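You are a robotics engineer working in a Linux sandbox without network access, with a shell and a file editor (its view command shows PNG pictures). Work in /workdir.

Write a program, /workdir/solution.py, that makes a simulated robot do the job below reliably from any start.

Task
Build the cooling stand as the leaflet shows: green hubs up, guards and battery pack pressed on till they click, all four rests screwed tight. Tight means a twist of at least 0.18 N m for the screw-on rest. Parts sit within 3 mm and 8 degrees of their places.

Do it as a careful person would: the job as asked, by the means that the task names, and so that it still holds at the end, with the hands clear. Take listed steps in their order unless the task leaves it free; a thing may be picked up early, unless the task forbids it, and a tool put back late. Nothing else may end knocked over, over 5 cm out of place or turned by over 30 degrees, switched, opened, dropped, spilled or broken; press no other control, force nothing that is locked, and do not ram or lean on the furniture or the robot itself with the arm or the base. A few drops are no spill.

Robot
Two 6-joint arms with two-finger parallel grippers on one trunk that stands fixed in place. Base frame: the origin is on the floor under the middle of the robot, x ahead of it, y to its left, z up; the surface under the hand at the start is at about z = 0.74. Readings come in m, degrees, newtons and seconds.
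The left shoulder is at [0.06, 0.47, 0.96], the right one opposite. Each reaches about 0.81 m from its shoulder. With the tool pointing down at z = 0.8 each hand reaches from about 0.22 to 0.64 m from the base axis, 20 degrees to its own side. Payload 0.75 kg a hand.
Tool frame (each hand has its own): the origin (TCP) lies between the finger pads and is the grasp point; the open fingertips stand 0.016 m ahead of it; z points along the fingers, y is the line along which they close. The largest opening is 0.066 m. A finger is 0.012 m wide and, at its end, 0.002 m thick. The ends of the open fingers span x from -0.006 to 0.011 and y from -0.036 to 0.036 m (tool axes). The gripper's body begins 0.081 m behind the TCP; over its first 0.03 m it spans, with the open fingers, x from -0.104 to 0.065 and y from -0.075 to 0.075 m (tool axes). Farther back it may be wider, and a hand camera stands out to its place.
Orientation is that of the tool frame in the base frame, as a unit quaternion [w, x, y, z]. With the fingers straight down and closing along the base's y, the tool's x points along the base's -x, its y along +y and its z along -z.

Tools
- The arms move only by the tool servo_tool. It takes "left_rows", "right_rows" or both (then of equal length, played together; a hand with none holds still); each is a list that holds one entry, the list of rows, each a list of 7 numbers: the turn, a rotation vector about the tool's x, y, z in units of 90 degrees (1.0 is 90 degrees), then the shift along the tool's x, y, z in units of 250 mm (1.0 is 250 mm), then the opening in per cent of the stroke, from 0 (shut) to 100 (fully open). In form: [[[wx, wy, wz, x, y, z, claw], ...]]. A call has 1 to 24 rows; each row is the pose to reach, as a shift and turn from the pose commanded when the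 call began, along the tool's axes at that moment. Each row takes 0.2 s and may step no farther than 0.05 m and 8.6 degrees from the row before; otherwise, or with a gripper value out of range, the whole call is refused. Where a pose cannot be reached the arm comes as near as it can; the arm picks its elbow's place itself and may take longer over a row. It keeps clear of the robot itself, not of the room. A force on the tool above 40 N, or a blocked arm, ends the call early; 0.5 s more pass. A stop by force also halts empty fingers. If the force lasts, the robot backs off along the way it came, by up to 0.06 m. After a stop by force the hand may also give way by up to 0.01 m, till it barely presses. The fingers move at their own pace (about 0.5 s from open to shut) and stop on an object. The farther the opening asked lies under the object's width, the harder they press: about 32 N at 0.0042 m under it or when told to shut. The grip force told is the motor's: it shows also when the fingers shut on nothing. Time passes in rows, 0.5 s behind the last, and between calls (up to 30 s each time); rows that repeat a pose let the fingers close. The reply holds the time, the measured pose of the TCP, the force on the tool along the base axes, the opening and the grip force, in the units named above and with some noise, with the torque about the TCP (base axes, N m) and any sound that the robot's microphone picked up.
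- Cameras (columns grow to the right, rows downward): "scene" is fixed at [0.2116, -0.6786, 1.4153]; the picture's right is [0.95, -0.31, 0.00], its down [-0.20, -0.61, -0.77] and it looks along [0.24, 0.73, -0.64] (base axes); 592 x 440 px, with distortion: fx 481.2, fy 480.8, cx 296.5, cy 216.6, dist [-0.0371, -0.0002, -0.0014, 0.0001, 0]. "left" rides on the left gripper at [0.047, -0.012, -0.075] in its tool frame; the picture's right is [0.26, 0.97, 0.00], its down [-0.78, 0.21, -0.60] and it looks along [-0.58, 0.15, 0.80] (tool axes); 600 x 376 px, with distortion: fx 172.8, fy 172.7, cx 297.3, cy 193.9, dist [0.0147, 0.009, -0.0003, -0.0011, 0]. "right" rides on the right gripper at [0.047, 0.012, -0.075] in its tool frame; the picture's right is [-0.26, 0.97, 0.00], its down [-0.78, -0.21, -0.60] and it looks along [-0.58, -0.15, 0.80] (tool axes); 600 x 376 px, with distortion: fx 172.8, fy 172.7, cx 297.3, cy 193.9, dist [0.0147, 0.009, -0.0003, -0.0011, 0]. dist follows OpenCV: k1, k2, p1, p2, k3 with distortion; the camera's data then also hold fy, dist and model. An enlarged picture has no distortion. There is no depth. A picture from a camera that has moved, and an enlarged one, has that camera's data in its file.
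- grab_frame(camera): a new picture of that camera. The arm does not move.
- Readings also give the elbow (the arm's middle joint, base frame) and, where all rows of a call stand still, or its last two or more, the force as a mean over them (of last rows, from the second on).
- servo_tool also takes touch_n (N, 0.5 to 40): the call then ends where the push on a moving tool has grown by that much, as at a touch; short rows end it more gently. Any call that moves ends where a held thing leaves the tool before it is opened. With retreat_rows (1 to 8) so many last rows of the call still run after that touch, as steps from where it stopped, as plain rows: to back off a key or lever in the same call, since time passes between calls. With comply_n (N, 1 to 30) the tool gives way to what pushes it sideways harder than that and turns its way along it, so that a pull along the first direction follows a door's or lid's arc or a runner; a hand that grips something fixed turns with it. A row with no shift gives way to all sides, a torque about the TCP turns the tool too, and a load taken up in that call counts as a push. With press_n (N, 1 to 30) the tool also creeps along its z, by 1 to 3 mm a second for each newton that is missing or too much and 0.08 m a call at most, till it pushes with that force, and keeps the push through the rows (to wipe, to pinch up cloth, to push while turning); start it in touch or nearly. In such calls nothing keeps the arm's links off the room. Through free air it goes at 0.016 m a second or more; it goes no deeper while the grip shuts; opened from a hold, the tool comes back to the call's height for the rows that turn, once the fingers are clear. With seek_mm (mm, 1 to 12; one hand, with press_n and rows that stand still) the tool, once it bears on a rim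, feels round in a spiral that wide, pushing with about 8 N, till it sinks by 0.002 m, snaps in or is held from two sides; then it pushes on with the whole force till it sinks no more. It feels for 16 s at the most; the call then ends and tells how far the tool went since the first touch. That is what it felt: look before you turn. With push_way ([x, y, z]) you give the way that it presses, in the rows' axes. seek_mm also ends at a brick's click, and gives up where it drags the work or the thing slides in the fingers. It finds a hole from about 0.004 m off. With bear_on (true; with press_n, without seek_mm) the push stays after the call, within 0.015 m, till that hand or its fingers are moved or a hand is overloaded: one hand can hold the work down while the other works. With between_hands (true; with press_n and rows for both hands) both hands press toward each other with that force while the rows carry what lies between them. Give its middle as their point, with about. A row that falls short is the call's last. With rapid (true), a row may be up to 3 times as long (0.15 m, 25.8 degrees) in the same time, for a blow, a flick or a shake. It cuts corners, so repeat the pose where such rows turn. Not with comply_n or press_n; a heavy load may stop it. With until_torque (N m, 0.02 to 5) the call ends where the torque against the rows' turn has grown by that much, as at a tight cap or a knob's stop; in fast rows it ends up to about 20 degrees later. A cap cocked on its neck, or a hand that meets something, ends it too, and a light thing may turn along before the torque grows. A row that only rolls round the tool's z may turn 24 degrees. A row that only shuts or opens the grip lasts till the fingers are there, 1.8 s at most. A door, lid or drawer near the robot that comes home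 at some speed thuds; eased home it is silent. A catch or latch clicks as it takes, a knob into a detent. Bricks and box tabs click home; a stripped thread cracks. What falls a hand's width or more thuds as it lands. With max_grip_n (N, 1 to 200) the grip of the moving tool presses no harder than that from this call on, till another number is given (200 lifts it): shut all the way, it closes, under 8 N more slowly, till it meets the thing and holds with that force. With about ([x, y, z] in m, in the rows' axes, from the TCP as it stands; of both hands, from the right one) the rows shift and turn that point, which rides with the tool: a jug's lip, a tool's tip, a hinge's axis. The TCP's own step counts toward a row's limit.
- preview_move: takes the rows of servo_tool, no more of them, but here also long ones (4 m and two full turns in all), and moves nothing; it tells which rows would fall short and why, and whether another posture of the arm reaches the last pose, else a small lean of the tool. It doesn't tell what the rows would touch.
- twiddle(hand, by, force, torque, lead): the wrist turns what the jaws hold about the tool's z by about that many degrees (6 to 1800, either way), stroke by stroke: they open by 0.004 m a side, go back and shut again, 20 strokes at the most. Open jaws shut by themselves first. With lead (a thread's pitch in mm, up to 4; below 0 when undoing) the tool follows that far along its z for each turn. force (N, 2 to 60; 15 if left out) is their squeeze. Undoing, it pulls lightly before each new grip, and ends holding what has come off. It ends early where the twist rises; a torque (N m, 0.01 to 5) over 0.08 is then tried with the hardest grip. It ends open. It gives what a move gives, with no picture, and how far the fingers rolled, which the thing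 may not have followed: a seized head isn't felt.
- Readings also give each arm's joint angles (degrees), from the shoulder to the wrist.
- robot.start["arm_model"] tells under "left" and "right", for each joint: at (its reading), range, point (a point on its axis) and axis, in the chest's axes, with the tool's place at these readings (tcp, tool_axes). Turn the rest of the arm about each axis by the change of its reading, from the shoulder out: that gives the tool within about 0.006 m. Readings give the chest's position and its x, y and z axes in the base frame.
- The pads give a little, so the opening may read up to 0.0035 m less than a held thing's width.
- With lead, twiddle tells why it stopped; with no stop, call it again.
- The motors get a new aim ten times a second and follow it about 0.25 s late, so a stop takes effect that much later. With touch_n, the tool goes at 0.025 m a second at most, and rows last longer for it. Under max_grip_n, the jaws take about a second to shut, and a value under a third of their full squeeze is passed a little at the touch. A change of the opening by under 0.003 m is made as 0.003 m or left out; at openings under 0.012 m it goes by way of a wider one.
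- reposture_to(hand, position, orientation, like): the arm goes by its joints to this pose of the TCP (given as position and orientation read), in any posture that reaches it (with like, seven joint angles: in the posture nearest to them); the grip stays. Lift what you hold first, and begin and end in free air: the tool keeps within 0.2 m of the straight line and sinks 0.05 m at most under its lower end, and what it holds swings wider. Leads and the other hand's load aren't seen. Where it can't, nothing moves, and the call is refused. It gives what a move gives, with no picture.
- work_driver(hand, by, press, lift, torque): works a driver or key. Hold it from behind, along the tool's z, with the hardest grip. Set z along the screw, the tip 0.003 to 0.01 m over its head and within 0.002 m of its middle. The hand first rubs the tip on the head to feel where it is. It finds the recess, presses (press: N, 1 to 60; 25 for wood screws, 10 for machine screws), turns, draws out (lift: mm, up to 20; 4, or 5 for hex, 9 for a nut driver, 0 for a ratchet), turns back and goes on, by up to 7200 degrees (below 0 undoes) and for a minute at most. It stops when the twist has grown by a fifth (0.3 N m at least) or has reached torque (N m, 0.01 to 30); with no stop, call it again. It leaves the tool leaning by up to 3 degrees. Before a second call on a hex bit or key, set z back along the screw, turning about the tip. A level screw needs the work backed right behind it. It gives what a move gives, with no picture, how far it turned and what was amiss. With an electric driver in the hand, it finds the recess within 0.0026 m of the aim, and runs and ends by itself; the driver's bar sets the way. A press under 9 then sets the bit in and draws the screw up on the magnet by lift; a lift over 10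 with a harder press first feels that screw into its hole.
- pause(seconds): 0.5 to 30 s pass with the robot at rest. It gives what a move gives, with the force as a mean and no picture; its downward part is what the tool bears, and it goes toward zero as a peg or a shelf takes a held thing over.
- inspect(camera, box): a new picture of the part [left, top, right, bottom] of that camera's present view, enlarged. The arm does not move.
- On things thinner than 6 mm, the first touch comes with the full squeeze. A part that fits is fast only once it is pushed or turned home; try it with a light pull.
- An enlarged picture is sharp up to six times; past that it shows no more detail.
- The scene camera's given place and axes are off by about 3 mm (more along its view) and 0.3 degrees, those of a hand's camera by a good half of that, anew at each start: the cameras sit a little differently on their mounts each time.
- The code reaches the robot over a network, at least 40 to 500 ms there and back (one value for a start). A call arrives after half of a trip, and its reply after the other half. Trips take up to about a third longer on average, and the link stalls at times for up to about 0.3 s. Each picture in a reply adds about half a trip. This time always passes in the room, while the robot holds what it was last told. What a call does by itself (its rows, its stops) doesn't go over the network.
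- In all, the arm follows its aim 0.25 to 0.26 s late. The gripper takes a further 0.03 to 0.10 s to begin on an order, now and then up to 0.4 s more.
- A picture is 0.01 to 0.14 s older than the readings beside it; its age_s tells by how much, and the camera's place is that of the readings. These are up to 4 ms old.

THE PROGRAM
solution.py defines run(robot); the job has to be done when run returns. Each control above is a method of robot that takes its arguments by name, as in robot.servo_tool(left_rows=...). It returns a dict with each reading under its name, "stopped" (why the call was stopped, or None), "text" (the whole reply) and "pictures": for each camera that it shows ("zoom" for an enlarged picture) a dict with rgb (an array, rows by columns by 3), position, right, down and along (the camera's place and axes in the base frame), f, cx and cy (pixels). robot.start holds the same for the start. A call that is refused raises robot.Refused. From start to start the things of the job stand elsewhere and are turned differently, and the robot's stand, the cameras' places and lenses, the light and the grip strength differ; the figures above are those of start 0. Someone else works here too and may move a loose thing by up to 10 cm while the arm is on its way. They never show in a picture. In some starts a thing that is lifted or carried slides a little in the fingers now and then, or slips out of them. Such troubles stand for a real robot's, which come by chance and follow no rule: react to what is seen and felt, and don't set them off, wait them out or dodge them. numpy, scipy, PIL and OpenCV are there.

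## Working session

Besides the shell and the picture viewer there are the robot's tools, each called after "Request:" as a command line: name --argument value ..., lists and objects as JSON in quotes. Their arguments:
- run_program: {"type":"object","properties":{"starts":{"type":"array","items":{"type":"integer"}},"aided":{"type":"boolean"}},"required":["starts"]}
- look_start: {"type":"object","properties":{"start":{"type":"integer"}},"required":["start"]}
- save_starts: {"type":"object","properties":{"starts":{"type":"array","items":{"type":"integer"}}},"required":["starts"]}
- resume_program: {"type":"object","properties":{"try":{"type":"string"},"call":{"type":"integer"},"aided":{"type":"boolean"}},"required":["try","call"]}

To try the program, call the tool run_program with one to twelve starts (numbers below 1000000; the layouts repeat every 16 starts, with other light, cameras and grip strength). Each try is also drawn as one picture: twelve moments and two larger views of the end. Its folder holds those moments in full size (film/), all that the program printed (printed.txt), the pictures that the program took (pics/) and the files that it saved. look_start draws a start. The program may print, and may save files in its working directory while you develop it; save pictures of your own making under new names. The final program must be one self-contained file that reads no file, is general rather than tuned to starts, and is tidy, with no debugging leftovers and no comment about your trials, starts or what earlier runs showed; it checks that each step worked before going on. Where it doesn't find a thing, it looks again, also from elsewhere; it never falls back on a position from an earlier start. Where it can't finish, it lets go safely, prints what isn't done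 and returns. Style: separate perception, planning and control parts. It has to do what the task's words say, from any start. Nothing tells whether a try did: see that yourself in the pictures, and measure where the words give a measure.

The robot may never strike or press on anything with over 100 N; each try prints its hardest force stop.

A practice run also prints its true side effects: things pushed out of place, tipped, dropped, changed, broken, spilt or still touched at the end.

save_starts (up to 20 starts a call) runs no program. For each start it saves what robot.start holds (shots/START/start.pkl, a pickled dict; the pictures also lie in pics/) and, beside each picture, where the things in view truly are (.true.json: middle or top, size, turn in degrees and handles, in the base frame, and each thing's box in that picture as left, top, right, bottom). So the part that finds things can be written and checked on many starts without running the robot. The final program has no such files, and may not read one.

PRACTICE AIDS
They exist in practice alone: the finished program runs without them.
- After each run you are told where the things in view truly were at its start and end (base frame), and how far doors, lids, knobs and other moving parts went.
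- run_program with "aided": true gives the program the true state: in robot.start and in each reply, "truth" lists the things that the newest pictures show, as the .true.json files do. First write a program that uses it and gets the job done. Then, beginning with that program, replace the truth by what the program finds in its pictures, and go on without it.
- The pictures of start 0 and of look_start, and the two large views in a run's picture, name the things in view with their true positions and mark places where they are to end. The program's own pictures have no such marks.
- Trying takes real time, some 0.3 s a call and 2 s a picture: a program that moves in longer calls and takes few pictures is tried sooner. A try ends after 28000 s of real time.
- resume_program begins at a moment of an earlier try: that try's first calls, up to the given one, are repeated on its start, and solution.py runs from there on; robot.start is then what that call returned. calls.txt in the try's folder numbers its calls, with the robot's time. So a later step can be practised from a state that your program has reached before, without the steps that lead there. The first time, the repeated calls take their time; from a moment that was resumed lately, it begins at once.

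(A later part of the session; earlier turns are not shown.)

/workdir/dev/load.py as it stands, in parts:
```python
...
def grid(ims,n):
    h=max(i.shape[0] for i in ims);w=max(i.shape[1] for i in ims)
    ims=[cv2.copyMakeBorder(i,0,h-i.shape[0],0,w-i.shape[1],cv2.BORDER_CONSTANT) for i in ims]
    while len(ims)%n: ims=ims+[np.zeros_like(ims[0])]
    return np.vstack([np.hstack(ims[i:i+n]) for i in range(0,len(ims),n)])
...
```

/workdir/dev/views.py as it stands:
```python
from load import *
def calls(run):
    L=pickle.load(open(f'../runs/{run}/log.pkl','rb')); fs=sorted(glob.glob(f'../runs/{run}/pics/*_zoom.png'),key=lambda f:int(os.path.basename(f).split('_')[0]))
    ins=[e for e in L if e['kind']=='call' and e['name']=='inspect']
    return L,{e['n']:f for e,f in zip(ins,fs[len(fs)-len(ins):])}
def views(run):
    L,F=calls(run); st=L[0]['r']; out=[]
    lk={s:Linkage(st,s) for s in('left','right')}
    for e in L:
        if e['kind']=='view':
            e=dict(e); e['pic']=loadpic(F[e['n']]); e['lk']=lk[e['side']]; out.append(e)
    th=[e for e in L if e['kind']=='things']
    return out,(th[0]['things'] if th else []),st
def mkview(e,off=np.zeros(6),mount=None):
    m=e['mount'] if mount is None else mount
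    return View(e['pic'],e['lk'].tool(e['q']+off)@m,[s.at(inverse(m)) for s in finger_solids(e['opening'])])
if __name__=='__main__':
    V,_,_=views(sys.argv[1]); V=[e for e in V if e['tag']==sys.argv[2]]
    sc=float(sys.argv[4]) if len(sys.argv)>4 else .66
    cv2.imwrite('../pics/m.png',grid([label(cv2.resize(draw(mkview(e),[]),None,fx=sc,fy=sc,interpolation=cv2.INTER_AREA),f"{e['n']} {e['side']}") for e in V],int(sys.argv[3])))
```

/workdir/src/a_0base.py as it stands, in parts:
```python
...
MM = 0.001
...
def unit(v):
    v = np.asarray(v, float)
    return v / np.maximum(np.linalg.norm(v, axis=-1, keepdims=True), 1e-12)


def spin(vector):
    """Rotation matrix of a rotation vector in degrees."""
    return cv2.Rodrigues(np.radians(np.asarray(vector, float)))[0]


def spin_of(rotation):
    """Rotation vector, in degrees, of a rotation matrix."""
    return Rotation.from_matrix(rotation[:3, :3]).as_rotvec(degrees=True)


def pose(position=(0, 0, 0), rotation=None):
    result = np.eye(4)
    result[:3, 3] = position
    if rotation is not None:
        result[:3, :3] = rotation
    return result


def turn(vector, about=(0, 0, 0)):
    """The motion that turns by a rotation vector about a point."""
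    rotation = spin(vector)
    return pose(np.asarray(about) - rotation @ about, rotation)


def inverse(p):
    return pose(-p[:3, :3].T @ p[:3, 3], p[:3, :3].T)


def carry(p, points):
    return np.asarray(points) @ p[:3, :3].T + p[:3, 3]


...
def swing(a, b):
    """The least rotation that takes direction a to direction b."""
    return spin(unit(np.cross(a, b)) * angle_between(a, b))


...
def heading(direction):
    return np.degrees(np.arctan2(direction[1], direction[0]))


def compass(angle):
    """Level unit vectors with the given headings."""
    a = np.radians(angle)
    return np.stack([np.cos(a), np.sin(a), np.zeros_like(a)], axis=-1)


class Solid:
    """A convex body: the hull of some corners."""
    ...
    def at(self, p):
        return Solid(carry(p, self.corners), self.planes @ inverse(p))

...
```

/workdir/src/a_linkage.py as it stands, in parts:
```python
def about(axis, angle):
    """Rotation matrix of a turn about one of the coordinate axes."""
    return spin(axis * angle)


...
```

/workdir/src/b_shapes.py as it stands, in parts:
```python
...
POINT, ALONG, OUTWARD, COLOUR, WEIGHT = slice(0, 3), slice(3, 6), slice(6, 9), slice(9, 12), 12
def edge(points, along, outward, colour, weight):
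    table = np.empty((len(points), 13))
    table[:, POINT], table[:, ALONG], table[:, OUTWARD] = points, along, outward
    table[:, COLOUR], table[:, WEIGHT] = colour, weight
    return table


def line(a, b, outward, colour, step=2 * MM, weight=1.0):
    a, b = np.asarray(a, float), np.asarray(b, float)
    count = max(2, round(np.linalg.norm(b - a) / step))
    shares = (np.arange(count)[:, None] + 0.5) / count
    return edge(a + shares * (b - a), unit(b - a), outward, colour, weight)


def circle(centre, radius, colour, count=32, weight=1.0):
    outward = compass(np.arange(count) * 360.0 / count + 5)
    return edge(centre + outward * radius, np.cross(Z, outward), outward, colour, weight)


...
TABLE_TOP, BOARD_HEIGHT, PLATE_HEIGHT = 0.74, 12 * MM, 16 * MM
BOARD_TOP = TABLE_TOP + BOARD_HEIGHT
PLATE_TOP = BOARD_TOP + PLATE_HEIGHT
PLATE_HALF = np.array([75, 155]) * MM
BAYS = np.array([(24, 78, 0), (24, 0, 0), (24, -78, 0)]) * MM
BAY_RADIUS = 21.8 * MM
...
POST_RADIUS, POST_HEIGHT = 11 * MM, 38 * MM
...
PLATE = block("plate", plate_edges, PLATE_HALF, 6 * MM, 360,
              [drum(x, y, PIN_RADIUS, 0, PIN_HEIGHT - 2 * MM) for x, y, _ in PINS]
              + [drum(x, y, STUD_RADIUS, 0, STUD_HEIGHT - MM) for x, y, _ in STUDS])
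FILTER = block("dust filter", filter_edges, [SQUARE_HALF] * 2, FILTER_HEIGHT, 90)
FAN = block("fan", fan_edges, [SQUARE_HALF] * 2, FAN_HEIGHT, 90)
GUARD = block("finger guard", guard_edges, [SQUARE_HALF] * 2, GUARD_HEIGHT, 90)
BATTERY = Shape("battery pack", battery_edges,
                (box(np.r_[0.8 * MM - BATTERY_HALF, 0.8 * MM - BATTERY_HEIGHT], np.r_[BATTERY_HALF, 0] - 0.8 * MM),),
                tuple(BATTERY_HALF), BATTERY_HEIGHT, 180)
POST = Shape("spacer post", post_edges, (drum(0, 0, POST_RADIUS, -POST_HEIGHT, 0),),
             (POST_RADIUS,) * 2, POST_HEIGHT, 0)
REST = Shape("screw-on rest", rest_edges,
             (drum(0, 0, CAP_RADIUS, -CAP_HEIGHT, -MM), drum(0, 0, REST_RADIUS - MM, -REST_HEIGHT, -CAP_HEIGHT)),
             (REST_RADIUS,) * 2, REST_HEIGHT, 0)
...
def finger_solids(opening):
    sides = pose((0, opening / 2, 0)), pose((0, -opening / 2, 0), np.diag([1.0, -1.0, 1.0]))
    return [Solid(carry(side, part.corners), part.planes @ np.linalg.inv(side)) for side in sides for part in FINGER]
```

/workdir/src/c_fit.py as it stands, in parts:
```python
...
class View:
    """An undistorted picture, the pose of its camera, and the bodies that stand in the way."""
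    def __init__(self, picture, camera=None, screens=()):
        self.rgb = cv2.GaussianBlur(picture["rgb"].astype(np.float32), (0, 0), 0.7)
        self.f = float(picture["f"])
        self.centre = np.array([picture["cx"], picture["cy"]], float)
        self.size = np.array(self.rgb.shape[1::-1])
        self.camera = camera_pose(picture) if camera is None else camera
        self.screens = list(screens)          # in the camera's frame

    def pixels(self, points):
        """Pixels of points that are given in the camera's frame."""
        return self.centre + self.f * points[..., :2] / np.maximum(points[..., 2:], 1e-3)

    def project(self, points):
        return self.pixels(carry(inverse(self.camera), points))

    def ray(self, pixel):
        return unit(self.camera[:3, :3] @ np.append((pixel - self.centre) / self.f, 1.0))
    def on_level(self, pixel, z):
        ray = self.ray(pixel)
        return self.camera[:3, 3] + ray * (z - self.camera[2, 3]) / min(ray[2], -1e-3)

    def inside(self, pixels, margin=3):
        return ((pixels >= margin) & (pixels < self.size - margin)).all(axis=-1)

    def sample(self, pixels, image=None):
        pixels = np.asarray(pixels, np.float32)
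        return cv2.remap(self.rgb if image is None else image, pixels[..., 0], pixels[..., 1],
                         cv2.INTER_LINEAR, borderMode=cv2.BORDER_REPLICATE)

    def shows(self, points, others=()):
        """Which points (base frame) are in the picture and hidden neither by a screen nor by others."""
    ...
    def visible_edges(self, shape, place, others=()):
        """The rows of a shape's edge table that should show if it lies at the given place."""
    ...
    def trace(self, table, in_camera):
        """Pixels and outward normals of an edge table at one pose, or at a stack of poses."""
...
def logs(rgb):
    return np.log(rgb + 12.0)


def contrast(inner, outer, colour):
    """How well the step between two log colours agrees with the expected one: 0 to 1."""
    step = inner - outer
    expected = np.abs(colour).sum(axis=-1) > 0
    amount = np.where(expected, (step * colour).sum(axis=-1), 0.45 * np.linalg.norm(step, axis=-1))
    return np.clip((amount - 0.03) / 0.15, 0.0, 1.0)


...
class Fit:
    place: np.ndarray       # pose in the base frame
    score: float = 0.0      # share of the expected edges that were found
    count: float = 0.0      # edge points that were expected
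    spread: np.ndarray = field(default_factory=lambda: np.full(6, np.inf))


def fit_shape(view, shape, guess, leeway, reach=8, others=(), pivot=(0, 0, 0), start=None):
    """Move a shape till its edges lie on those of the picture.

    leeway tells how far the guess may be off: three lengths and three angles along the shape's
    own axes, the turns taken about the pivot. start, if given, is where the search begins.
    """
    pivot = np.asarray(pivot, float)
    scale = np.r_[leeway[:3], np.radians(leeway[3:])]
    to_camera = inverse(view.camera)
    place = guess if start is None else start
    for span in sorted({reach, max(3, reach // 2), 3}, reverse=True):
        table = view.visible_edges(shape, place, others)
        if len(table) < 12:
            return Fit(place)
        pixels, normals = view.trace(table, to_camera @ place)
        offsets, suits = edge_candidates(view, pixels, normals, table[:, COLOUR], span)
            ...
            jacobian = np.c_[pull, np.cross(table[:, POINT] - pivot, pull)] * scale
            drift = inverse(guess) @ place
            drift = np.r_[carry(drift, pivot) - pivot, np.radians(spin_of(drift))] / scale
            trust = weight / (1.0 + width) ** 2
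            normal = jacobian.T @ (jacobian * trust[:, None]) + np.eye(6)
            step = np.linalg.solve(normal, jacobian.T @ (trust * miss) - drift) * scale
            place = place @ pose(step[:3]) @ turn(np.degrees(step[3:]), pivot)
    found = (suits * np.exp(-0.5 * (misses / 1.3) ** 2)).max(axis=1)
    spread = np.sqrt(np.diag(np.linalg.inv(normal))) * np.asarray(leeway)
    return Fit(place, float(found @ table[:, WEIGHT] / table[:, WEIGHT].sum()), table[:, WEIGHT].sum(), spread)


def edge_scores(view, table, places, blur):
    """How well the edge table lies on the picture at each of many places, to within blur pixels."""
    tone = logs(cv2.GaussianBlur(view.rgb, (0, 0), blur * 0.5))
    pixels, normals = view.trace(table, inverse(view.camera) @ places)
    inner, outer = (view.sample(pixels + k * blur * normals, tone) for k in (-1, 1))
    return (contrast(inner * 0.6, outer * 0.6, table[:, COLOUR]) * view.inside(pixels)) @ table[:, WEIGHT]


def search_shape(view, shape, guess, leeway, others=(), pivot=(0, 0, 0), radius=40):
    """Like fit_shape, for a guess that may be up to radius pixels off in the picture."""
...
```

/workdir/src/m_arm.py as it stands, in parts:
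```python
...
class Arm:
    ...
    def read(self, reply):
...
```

View /workdir/pics/m.png

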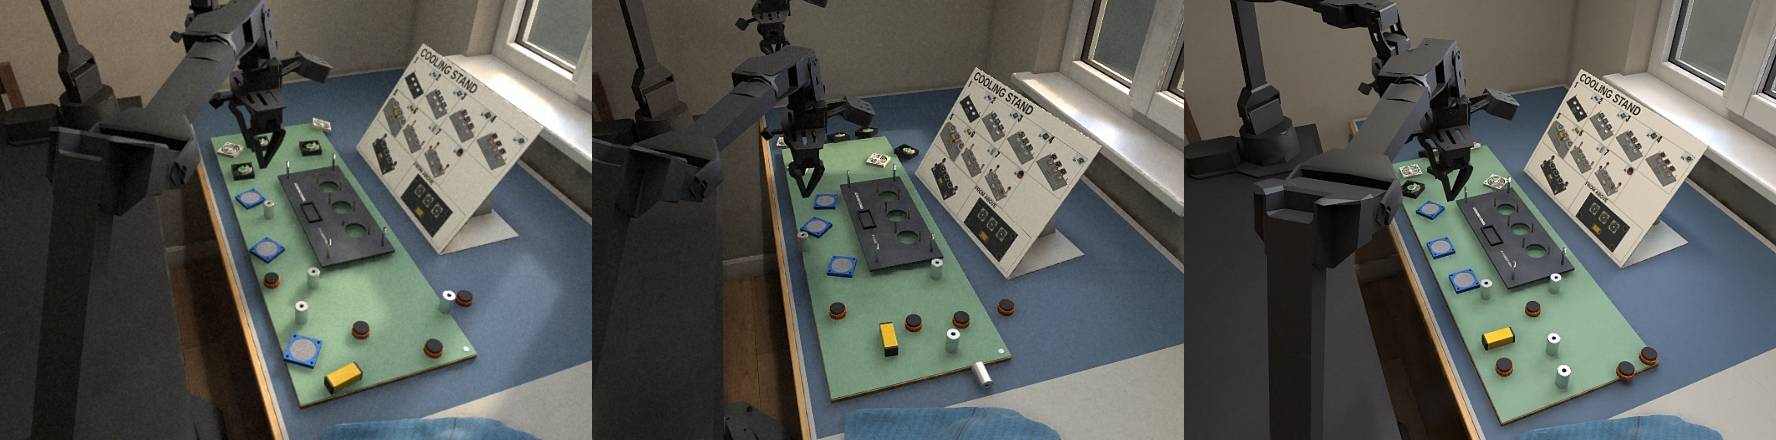

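```bash
cd /workdir && python3 - <<'E'
s=open('src/c_fit.py').read()
s=s[:s.index("def edge_scores")]
s=s.replace("""        self.screens = list(screens)          # in the camera's frame
""","""        self.screens = list(screens)          # in the camera's frame
        self.tones = {}

    def tone(self, blur):
        \"\"\"The log colours, smoothed over so many pixels.\"\"\"
        blur = round(blur)
        if blur not in self.tones:
            self.tones[blur] = logs(cv2.GaussianBlur(self.rgb, (0, 0), blur * 0.5))
        return self.tones[blur]
""")
s=s.replace("""def fit_shape(view, shape, guess, leeway, reach=8, others=(), pivot=(0, 0, 0), start=None):
    \"\"\"Move a shape till its edges lie on those of the picture.

    leeway tells how far the guess may be off: three lengths and three angles along the shape's
    own axes, the turns taken about the pivot. start, if given, is where the search begins.
    \"\"\"
    pivot = np.asarray(pivot, float)
    scale = np.r_[leeway[:3], np.radians(leeway[3:])]""","""def fit_shape(view, shape, guess, leeway, reach=8, others=(), pivot=None, start=None):
    \"\"\"Move a shape till its edges lie on those of the picture, from up to reach pixels away.

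    leeway tells how far the guess may be off: sideways and along the shape's z in mm, in tilt and
    about its z in degrees, the turns taken about the pivot. start is where the search begins.
    \"\"\"
    pivot = shape.middle if pivot is None else pivot
    scale = np.repeat([*np.multiply(leeway[:2], MM), *np.radians(leeway[2:])], [2, 1, 2, 1])""")
s=s.replace("""    spread = np.sqrt(np.diag(np.linalg.inv(normal))) * np.asarray(leeway)
    return Fit(place, float(found @ table[:, WEIGHT] / table[:, WEIGHT].sum()), table[:, WEIGHT].sum(), spread)""",
"""    return Fit(place, float(found @ table[:, WEIGHT] / table[:, WEIGHT].sum()), table[:, WEIGHT].sum())""")
s=s.replace("    spread: np.ndarray = field(default_factory=lambda: np.full(6, np.inf))\n","")
s+='''def search_shape(view, shape, guesses, leeway, radius, others=(), pivot=None, tries=3):
    """Like fit_shape, for one of several guesses that may be off by the radius across the view."""
    eye, axes = view.camera[:3, 3], view.camera[:3, :3]
    step = max(radius / 8, 1.5 * MM)
    shifts = np.arange(-round(radius / step), round(radius / step) + 1) * step
    shifts = np.array(list(itertools.product(shifts, shifts))) @ axes[:, :2].T
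    starts = []
    for guess in guesses:
        table = view.visible_edges(shape, guess, others)
        if len(table) < 12:
            continue
        table = table[::max(1, len(table) // 120)]
        depth = (carry(guess, table[:, POINT].mean(axis=0)) - eye) @ axes[:, 2]
        blur = np.clip(view.f * step / depth, 2, 12)
        places = np.tile(guess, (len(shifts), 1, 1))
        places[:, :3, 3] += shifts
        pixels, normals = view.trace(table, inverse(view.camera) @ places)
        inner, outer = (0.6 * view.sample(pixels + k * blur * normals, view.tone(blur)) for k in (-1, 1))
        scores = (contrast(inner, outer, table[:, COLOUR]) * view.inside(pixels)) @ table[:, WEIGHT]
        for _ in range(-(-tries // len(guesses))):
            best = scores.argmax()
            starts.append((scores[best] / (table[:, WEIGHT].sum() + 5), guess, places[best], int(3 * blur)))
            scores[np.linalg.norm(shifts - shifts[best], axis=1) < 2.5 * step] = -1
    best = Fit(guesses[0])
    for _, guess, start, reach in sorted(starts, key=lambda entry: -entry[0])[:tries]:
        fit = fit_shape(view, shape, guess, leeway, reach, others, pivot, start)
        best = max(best, fit, key=lambda fit: fit.score)
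        if best.score > 0.85:
            break
    return best
'''
open('src/c_fit.py','w').write(s)
E
cat > src/d_camera.py <<'E'


# ======================================================================================
# Perception: the hand cameras, and what the arms' readings are off by
# ======================================================================================

class HandCamera:
    """The camera on a gripper. Its views are placed by the arm's true pose and its own true mount."""

    def __init__(self, robot, arm):
        self.robot, self.arm = robot, arm
        self.lens = View(robot.start["pictures"][arm.side])
        self.given_mount = self.mount = inverse(arm.read_tool) @ self.lens.camera

    def look(self, points=None, margin=0.0):
        """A picture of the whole field, or enlarged to just show the points with a margin round them."""
        low, high = np.zeros(2), self.lens.size.astype(float)
        if points is not None:
            points = carry(inverse(self.arm.tool @ self.mount), np.atleast_2d(points))
            pixels, border = self.lens.pixels(points), self.lens.f * margin / np.maximum(points[:, 2:], 0.03)
            corners = np.clip([(pixels - border).min(axis=0), (pixels + border).max(axis=0)], low, high)
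            half = np.clip((np.ptp(corners, axis=0) / high).max(), 1 / 6, 1) * high / 2
            middle = np.clip(corners.mean(axis=0), half, high - half)
            low, high = middle - half, middle + half
        reply = self.robot.inspect(camera=self.arm.side, box=[int(round(v)) for v in (*low, *high)])
        screens = [solid.at(inverse(self.mount)) for solid in finger_solids(self.arm.opening)]
        return View(reply["pictures"]["zoom"], self.arm.tool @ self.mount, screens)


class Calibration:
    """Finds the joints' offsets, the cameras' mounts and the plate's place from views of the plate."""

    ARM_DOUBT = np.array([1.5, 1, 1, 3, 3, 4, 2, 2, 2, 0.25, 0.25, 0.25])     # degrees, mm, degrees
    PLATE_DOUBT = np.array([60, 60, 0.7, 15])                                 # mm, degrees
    NOISE = np.repeat([0.5, 0.12], 3)                                         # mm, degrees

    def __init__(self, cameras, plate):
        self.cameras, self.first_plate, self.plate = cameras, plate, plate
        self.sightings = []
        self.doubts = np.r_[np.tile(self.ARM_DOUBT, len(cameras)), self.PLATE_DOUBT]
        self.values = np.zeros(len(self.doubts))

    def unpack(self, values):
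        arms = {camera: (row[:6], camera.given_mount @ pose(row[6:9] * MM, spin(row[9:])))
                for camera, row in zip(self.cameras, values[:-4].reshape(-1, 12))}
        return arms, self.first_plate @ pose(values[-4:-1] * MM, spin(Z * values[-1]))

    def misses(self, values):
        arms, plate = self.unpack(values)
        result = [values / self.doubts]
        for camera, q, in_camera in self.sightings:
            offsets, mount = arms[camera]
            tool = camera.arm.linkage.tool(q + offsets)
            error = tool @ mount @ in_camera @ inverse(plate)
            result.append(np.r_[(carry(error, tool[:3, 3]) - tool[:3, 3]) / MM, spin_of(error)] / self.NOISE)
        return np.concatenate(result)

    def add(self, camera, view, seen_plate):
        """Take in one more view, and put the result to use."""
        self.sightings.append((camera, camera.arm.q, inverse(view.camera) @ seen_plate))
        self.values = least_squares(self.misses, self.values, loss="soft_l1", f_scale=2, xtol=1e-4, ftol=1e-4).x
        arms, self.plate = self.unpack(self.values)
        for each, (offsets, mount) in arms.items():
            each.arm.offsets, each.mount = offsets, mount
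E
cat > src/e_find.py <<'E'


# ======================================================================================
# Perception: finding the things
# ======================================================================================

class TopView:
    """The table as seen from straight above at some height, put together from views."""

    LOW, HIGH = np.array([0.25, -0.6]), np.array([0.85, 0.8])

    def __init__(self, views, z, step):
        self.z, self.step = z, step
        cells = np.stack(np.indices(((self.HIGH - self.LOW) / step).astype(int))[::-1], axis=-1)
        points = self.points(cells)
        rgb, self.quality = np.zeros(points.shape, np.float32), np.zeros(points.shape[:2])
        for view in views:
            to_eye = view.camera[:3, 3] - points
            quality = unit(to_eye)[..., 2] ** 3 * view.shows(points.reshape(-1, 3)).reshape(points.shape[:2])
            better = quality > self.quality
            rgb[better], self.quality[better] = view.sample(view.project(points))[better], quality[better]
        tone = logs(rgb)
        self.seen, self.light = self.quality > 0, tone[..., 1]
        self.red, self.blue = tone[..., 0] - self.light, tone[..., 2] - self.light
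        self.green = -self.red - self.blue

    def points(self, cells):
        """The points of cells that are given as column and row."""
        xy = self.LOW + np.asarray(cells)[..., ::-1] * self.step
        return np.concatenate([xy, np.full((*xy.shape[:-1], 1), self.z)], axis=-1)

    def blobs(self, mask, fill, thinnest):
        """The outlines of a mask's patches, with narrow gaps filled and thin streaks left out."""
        mask = (mask & self.seen).astype(np.uint8)
        for operation, size in ((cv2.MORPH_CLOSE, fill), (cv2.MORPH_OPEN, thinnest)):
            kernel = cv2.getStructuringElement(cv2.MORPH_ELLIPSE, (2 * int(size / self.step / 2) + 1,) * 2)
            mask = cv2.morphologyEx(mask, operation, kernel)
        return list(cv2.findContours(mask, cv2.RETR_EXTERNAL, cv2.CHAIN_APPROX_SIMPLE)[0])


def find_plate(view):
    """The plate is the oblong, green all round, with three green holes in it."""
    top = TopView([view], PLATE_TOP, 4 * MM)
    green = ((np.clip(top.green / 0.25, 0, 1) - 0.5) * top.seen).astype(np.float32)
    around = np.stack([*np.indices((101, 101)) - 50, np.zeros((101, 101))], axis=-1) * top.step
    matches = []
    for yaw in range(0, 360, 5):
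        points = around @ about(Z, yaw)
        outside = (np.abs(points[..., :2]) - PLATE_HALF).max(axis=-1)
        bays = np.linalg.norm(points[:, :, None] - BAYS, axis=-1).min(axis=-1) < BAY_RADIUS
        kernel = np.select([bays, outside < 0, outside < 20 * MM], [3, -1, 2]).astype(np.float32)
        _, score, _, cell = cv2.minMaxLoc(cv2.filter2D(green, -1, kernel, borderType=cv2.BORDER_CONSTANT))
        matches.append((score, pose(top.points(cell), about(Z, yaw))))
    guess = max(matches, key=lambda match: match[0])[1]
    guesses = [guess, guess @ turn(Z * 180)]
    fit = search_shape(view, PLATE, guesses, (20, 20, 5, 5), 20 * MM, tries=4)
    return fit_shape(view, PLATE, fit.place, (20, 20, 5, 5), 5)


def find_board(views):
    """The green board as a solid."""
    top = TopView(views, BOARD_TOP, 1.5 * MM)
    patches = top.blobs(top.green > 0.18, 0, 8 * MM)
    large = [patch for patch in patches if cv2.contourArea(patch) * top.step ** 2 > 0.003]
    corners = top.points(cv2.boxPoints(cv2.minAreaRect(np.vstack(large))))
    return Solid(np.vstack([corners, corners - Z * BOARD_HEIGHT]))


def find_leaflet(views, plate):
    """The leaflet, which leans back behind the board, as a solid; None if it doesn't show."""
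    top = TopView(views, TABLE_TOP, 3 * MM)
    behind = carry(inverse(plate), top.points(np.stack(np.indices(top.seen.shape)[::-1], axis=-1)))
    paper = (top.red > -0.05) & (top.blue < 0.03) & (behind[..., 0] > 0.1) & (np.abs(behind[..., 1]) < 0.35)
    patches = top.blobs(paper, 0, 30 * MM)
    if not patches:
        return None
    outline = top.points(max(patches, key=cv2.contourArea)[:, 0])
    hull = outline[ConvexHull(outline[:, :2]).vertices]
    sides = np.roll(hull, -1, axis=0) - hull
    along = unit(sides[(-sides @ plate[:3, 1]).argmax()])
    back = np.cross(Z, along)
    foot = outline[outline @ back < (outline @ back).min() + 12 * MM]
    ends = [foot[pick(foot @ along)] + way * 5 * MM * along for pick, way in ((np.argmin, -1), (np.argmax, 1))]
    return Solid([end + back * depth + Z * height for end in ends
                  for depth, height in ((-4 * MM, 0), (0.11, 0.28), (0.2, 0.28), (0.2, 0))])


def colour_spots(view):
    """Points over the table where the colours suggest a part, each with the shapes it may be."""
    top = TopView([view], BOARD_TOP + 10 * MM, 1.25 * MM)
    red, blue, light = top.red, top.blue, top.light
    usual = np.median(light[top.quality > 0.3]) if (top.quality > 0.3).any() else 0.0
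    plain = (red > -0.075) & (blue < 0.07)
    yellow = (blue < -0.5) & (red > -0.05) & (red < 0.4) & (light > usual - 0.4)
    pale = plain & (blue > -0.2) & (light > usual + 0.05)
    kinds = (((FILTER,), blue - red > 0.5, 4, 0, (35, 85)),             # mask, fill, thinnest, sizes in mm
             ((FAN,), top.green > 0.68, 0, 6, (8, 26)),
             ((BATTERY,), yellow, 0, 8, (25, 80)),
             ((REST,), plain & ~yellow & (light < usual + 0.15), 0, 13, (20, 48)),
             ((GUARD,), pale, 6, 12, (35, 85)),
             ((POST,), pale, 6, 6, (14, 50)))
    spots = []
    for shapes, mask, fill, thinnest, (least, most) in kinds:
        for patch in top.blobs(mask & (top.quality > 0.2), fill * MM, thinnest * MM):
            cell, radius = cv2.minEnclosingCircle(patch)
            if least <= 2 * radius * top.step / MM <= most:
                spots.append((shapes[0], top.points(cell)))
    return spots


def find_part(view, shape, spot, floor, others=()):
    """Fit a part that shows at a spot, whichever way it is turned, over a floor of that height."""
    pixel = view.project(spot)

    def guesses(rotation, half_height, period, step):
        middle = view.on_level(pixel, floor + 2 * half_height) - Z * half_height
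        return [pose(middle, about(Z, yaw) @ rotation) @ pose(-shape.middle) for yaw in np.arange(0, period, step)]

    leeway = (10, 10, 1 if shape is POST else 8, 8)
    best = search_shape(view, shape, guesses(np.eye(3), shape.height / 2, shape.period or 1, 10), leeway, 8 * MM, others)
    if best.score < 0.75 and shape is POST:
        lying = search_shape(view, shape, guesses(about(Y, 90), POST_RADIUS, 180, 15), (5, 10, 6, 1), 8 * MM, others)
        best = max(best, lying, key=lambda fit: fit.score)
    elif best.score < 0.8:
        best = max(best, find_tilted(view, shape, best.place, others), key=lambda fit: fit.score)
    return best


def find_tilted(view, shape, place, others):
    """Fit a part that may lie aslant, as over the board's edge."""
    middle = carry(place, shape.middle)
    level = turn(spin_of(swing(place[:3, 2], Z)), middle) @ place
    guesses = [turn(axis * 20, middle) @ level @ turn(Z * yaw)
               for axis in compass(np.arange(0, 360, 45.0)) for yaw in ((-10, 0, 10) if shape.period else (0,))]
    fit = search_shape(view, shape, guesses, (8, 8, 10, 8), 5 * MM, others, tries=4)
    return fit_shape(view, shape, fit.place, (8, 8, 10, 8), 6, others)
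E
cat > dev/find0.py <<'E'
from views import *
import time
RUNS=sys.argv[1:]
ims=[]
for run in RUNS:
    A,PL,S,P0=pickle.load(open(f'cal_{run}.pkl','rb')); V,th,st=views(run)
    sv=[e for e in V if e['tag']=='survey']; t0=time.time()
    for e in (sv[2],sv[3],sv[6]):
        f=find_plate(mkview(e)); print('plate %.2f n=%d'%(f.score,f.count),f.place[:3,3],'%.0f'%heading(f.place[:3,0]),end=' | ')
    print('%.1fs'%(time.time()-t0))
    vs=[mkview(e,A[e['side']][0],e['mount']@A[e['side']][1]) for e in sv]; t0=time.time()
    B=find_board(vs); Lf=find_leaflet(vs,PL); print('board',B.corners[:4,:2].ravel()*1000,'%.1fs'%(time.time()-t0))
    top=TopView(vs,.752,.0015); im=(np.exp(np.dstack([top.blue+top.light,top.light,top.red+top.light]))-12).clip(0,255).astype(np.uint8).copy()
    px=lambda p:tuple(((p[:2]-top.LOW)/top.step)[::-1].astype(int).tolist())
    cv2.polylines(im,[np.array([px(c) for c in B.corners[:4]])],True,(0,0,255)); cv2.line(im,px(Lf.corners[0]),px(Lf.corners[4]),(0,0,255),2)
    t0=time.time()
    for v in vs:
        for sh,p in colour_spots(v): cv2.circle(im,px(p),3,{FILTER:(255,0,0),FAN:(0,255,0),GUARD:(255,0,255),POST:(0,0,255),REST:(0,128,255),BATTERY:(255,255,0)}[sh],-1)
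    print('%.1fs'%(time.time()-t0)); ims.append(im[::-1,::-1])
cv2.imwrite('../pics/m.png',grid(ims,2))
E
cd dev && python3 find0.py 017_start4 017_start8 017_start13 017_start15 017_start7 017_start9
```

```text
plate 0.74 n=590 [0.52 0.17 0.76] -2 | plate 0.57 n=499 [0.53 0.16 0.77] -4 | plate 0.53 n=102 [0.52 0.14 0.78] 168 | 1.4s
board [ 629.62 -264.72  327.31 -258.46  343.89  542.57  646.2   536.31] 2.4s
3.0s
plate 0.85 n=395 [0.52 0.04 0.78] -2 | plate 0.67 n=264 [0.52 0.03 0.77] -2 | plate 0.63 n=317 [0.52 0.06 0.77] -2 | 1.4s
board [ 640. -348.  319. -348.  319.  450.  640.  450.] 2.4s
3.0s
plate 0.87 n=374 [0.47 0.1  0.77] -2 | plate 0.59 n=495 [0.47 0.1  0.77] -2 | plate 0.63 n=364 [0.49 0.09 0.76] -2 | 1.3s
board [ 283.01 -297.58  281.4   499.28  590.68  499.9   592.29 -296.96] 2.3s
3.2s
plate 0.78 n=498 [0.53 0.05 0.77] -1 | plate 0.61 n=303 [0.53 0.04 0.78] -1 | plate 0.64 n=330 [0.53 0.05 0.77] -3 | 1.3s
board [ 322.  -348.   322.   450.   623.5  450.   623.5 -348. ] 2.3s
3.0s
plate 0.79 n=580 [0.52 0.09 0.78] 1 | plate 0.62 n=438 [0.51 0.1  0.76] 1 | plate 0.64 n=278 [0.52 0.1  0.77] 1 | 1.3s
board [ 642.79 -302.11  328.72 -300.    334.11  502.71  648.18  500.6 ] 2.3s
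2.9s
plate 0.79 n=566 [0.53 0.06 0.75] -2 | plate 0.63 n=321 [0.53 0.05 0.77] -3 | plate 0.61 n=352 [0.53 0.04 0.76] -3 | 1.3s
board [ 630.17 -600.38  324.76 -599.87  326.51  450.2   631.91  449.69] 2.3s
3.0s
```

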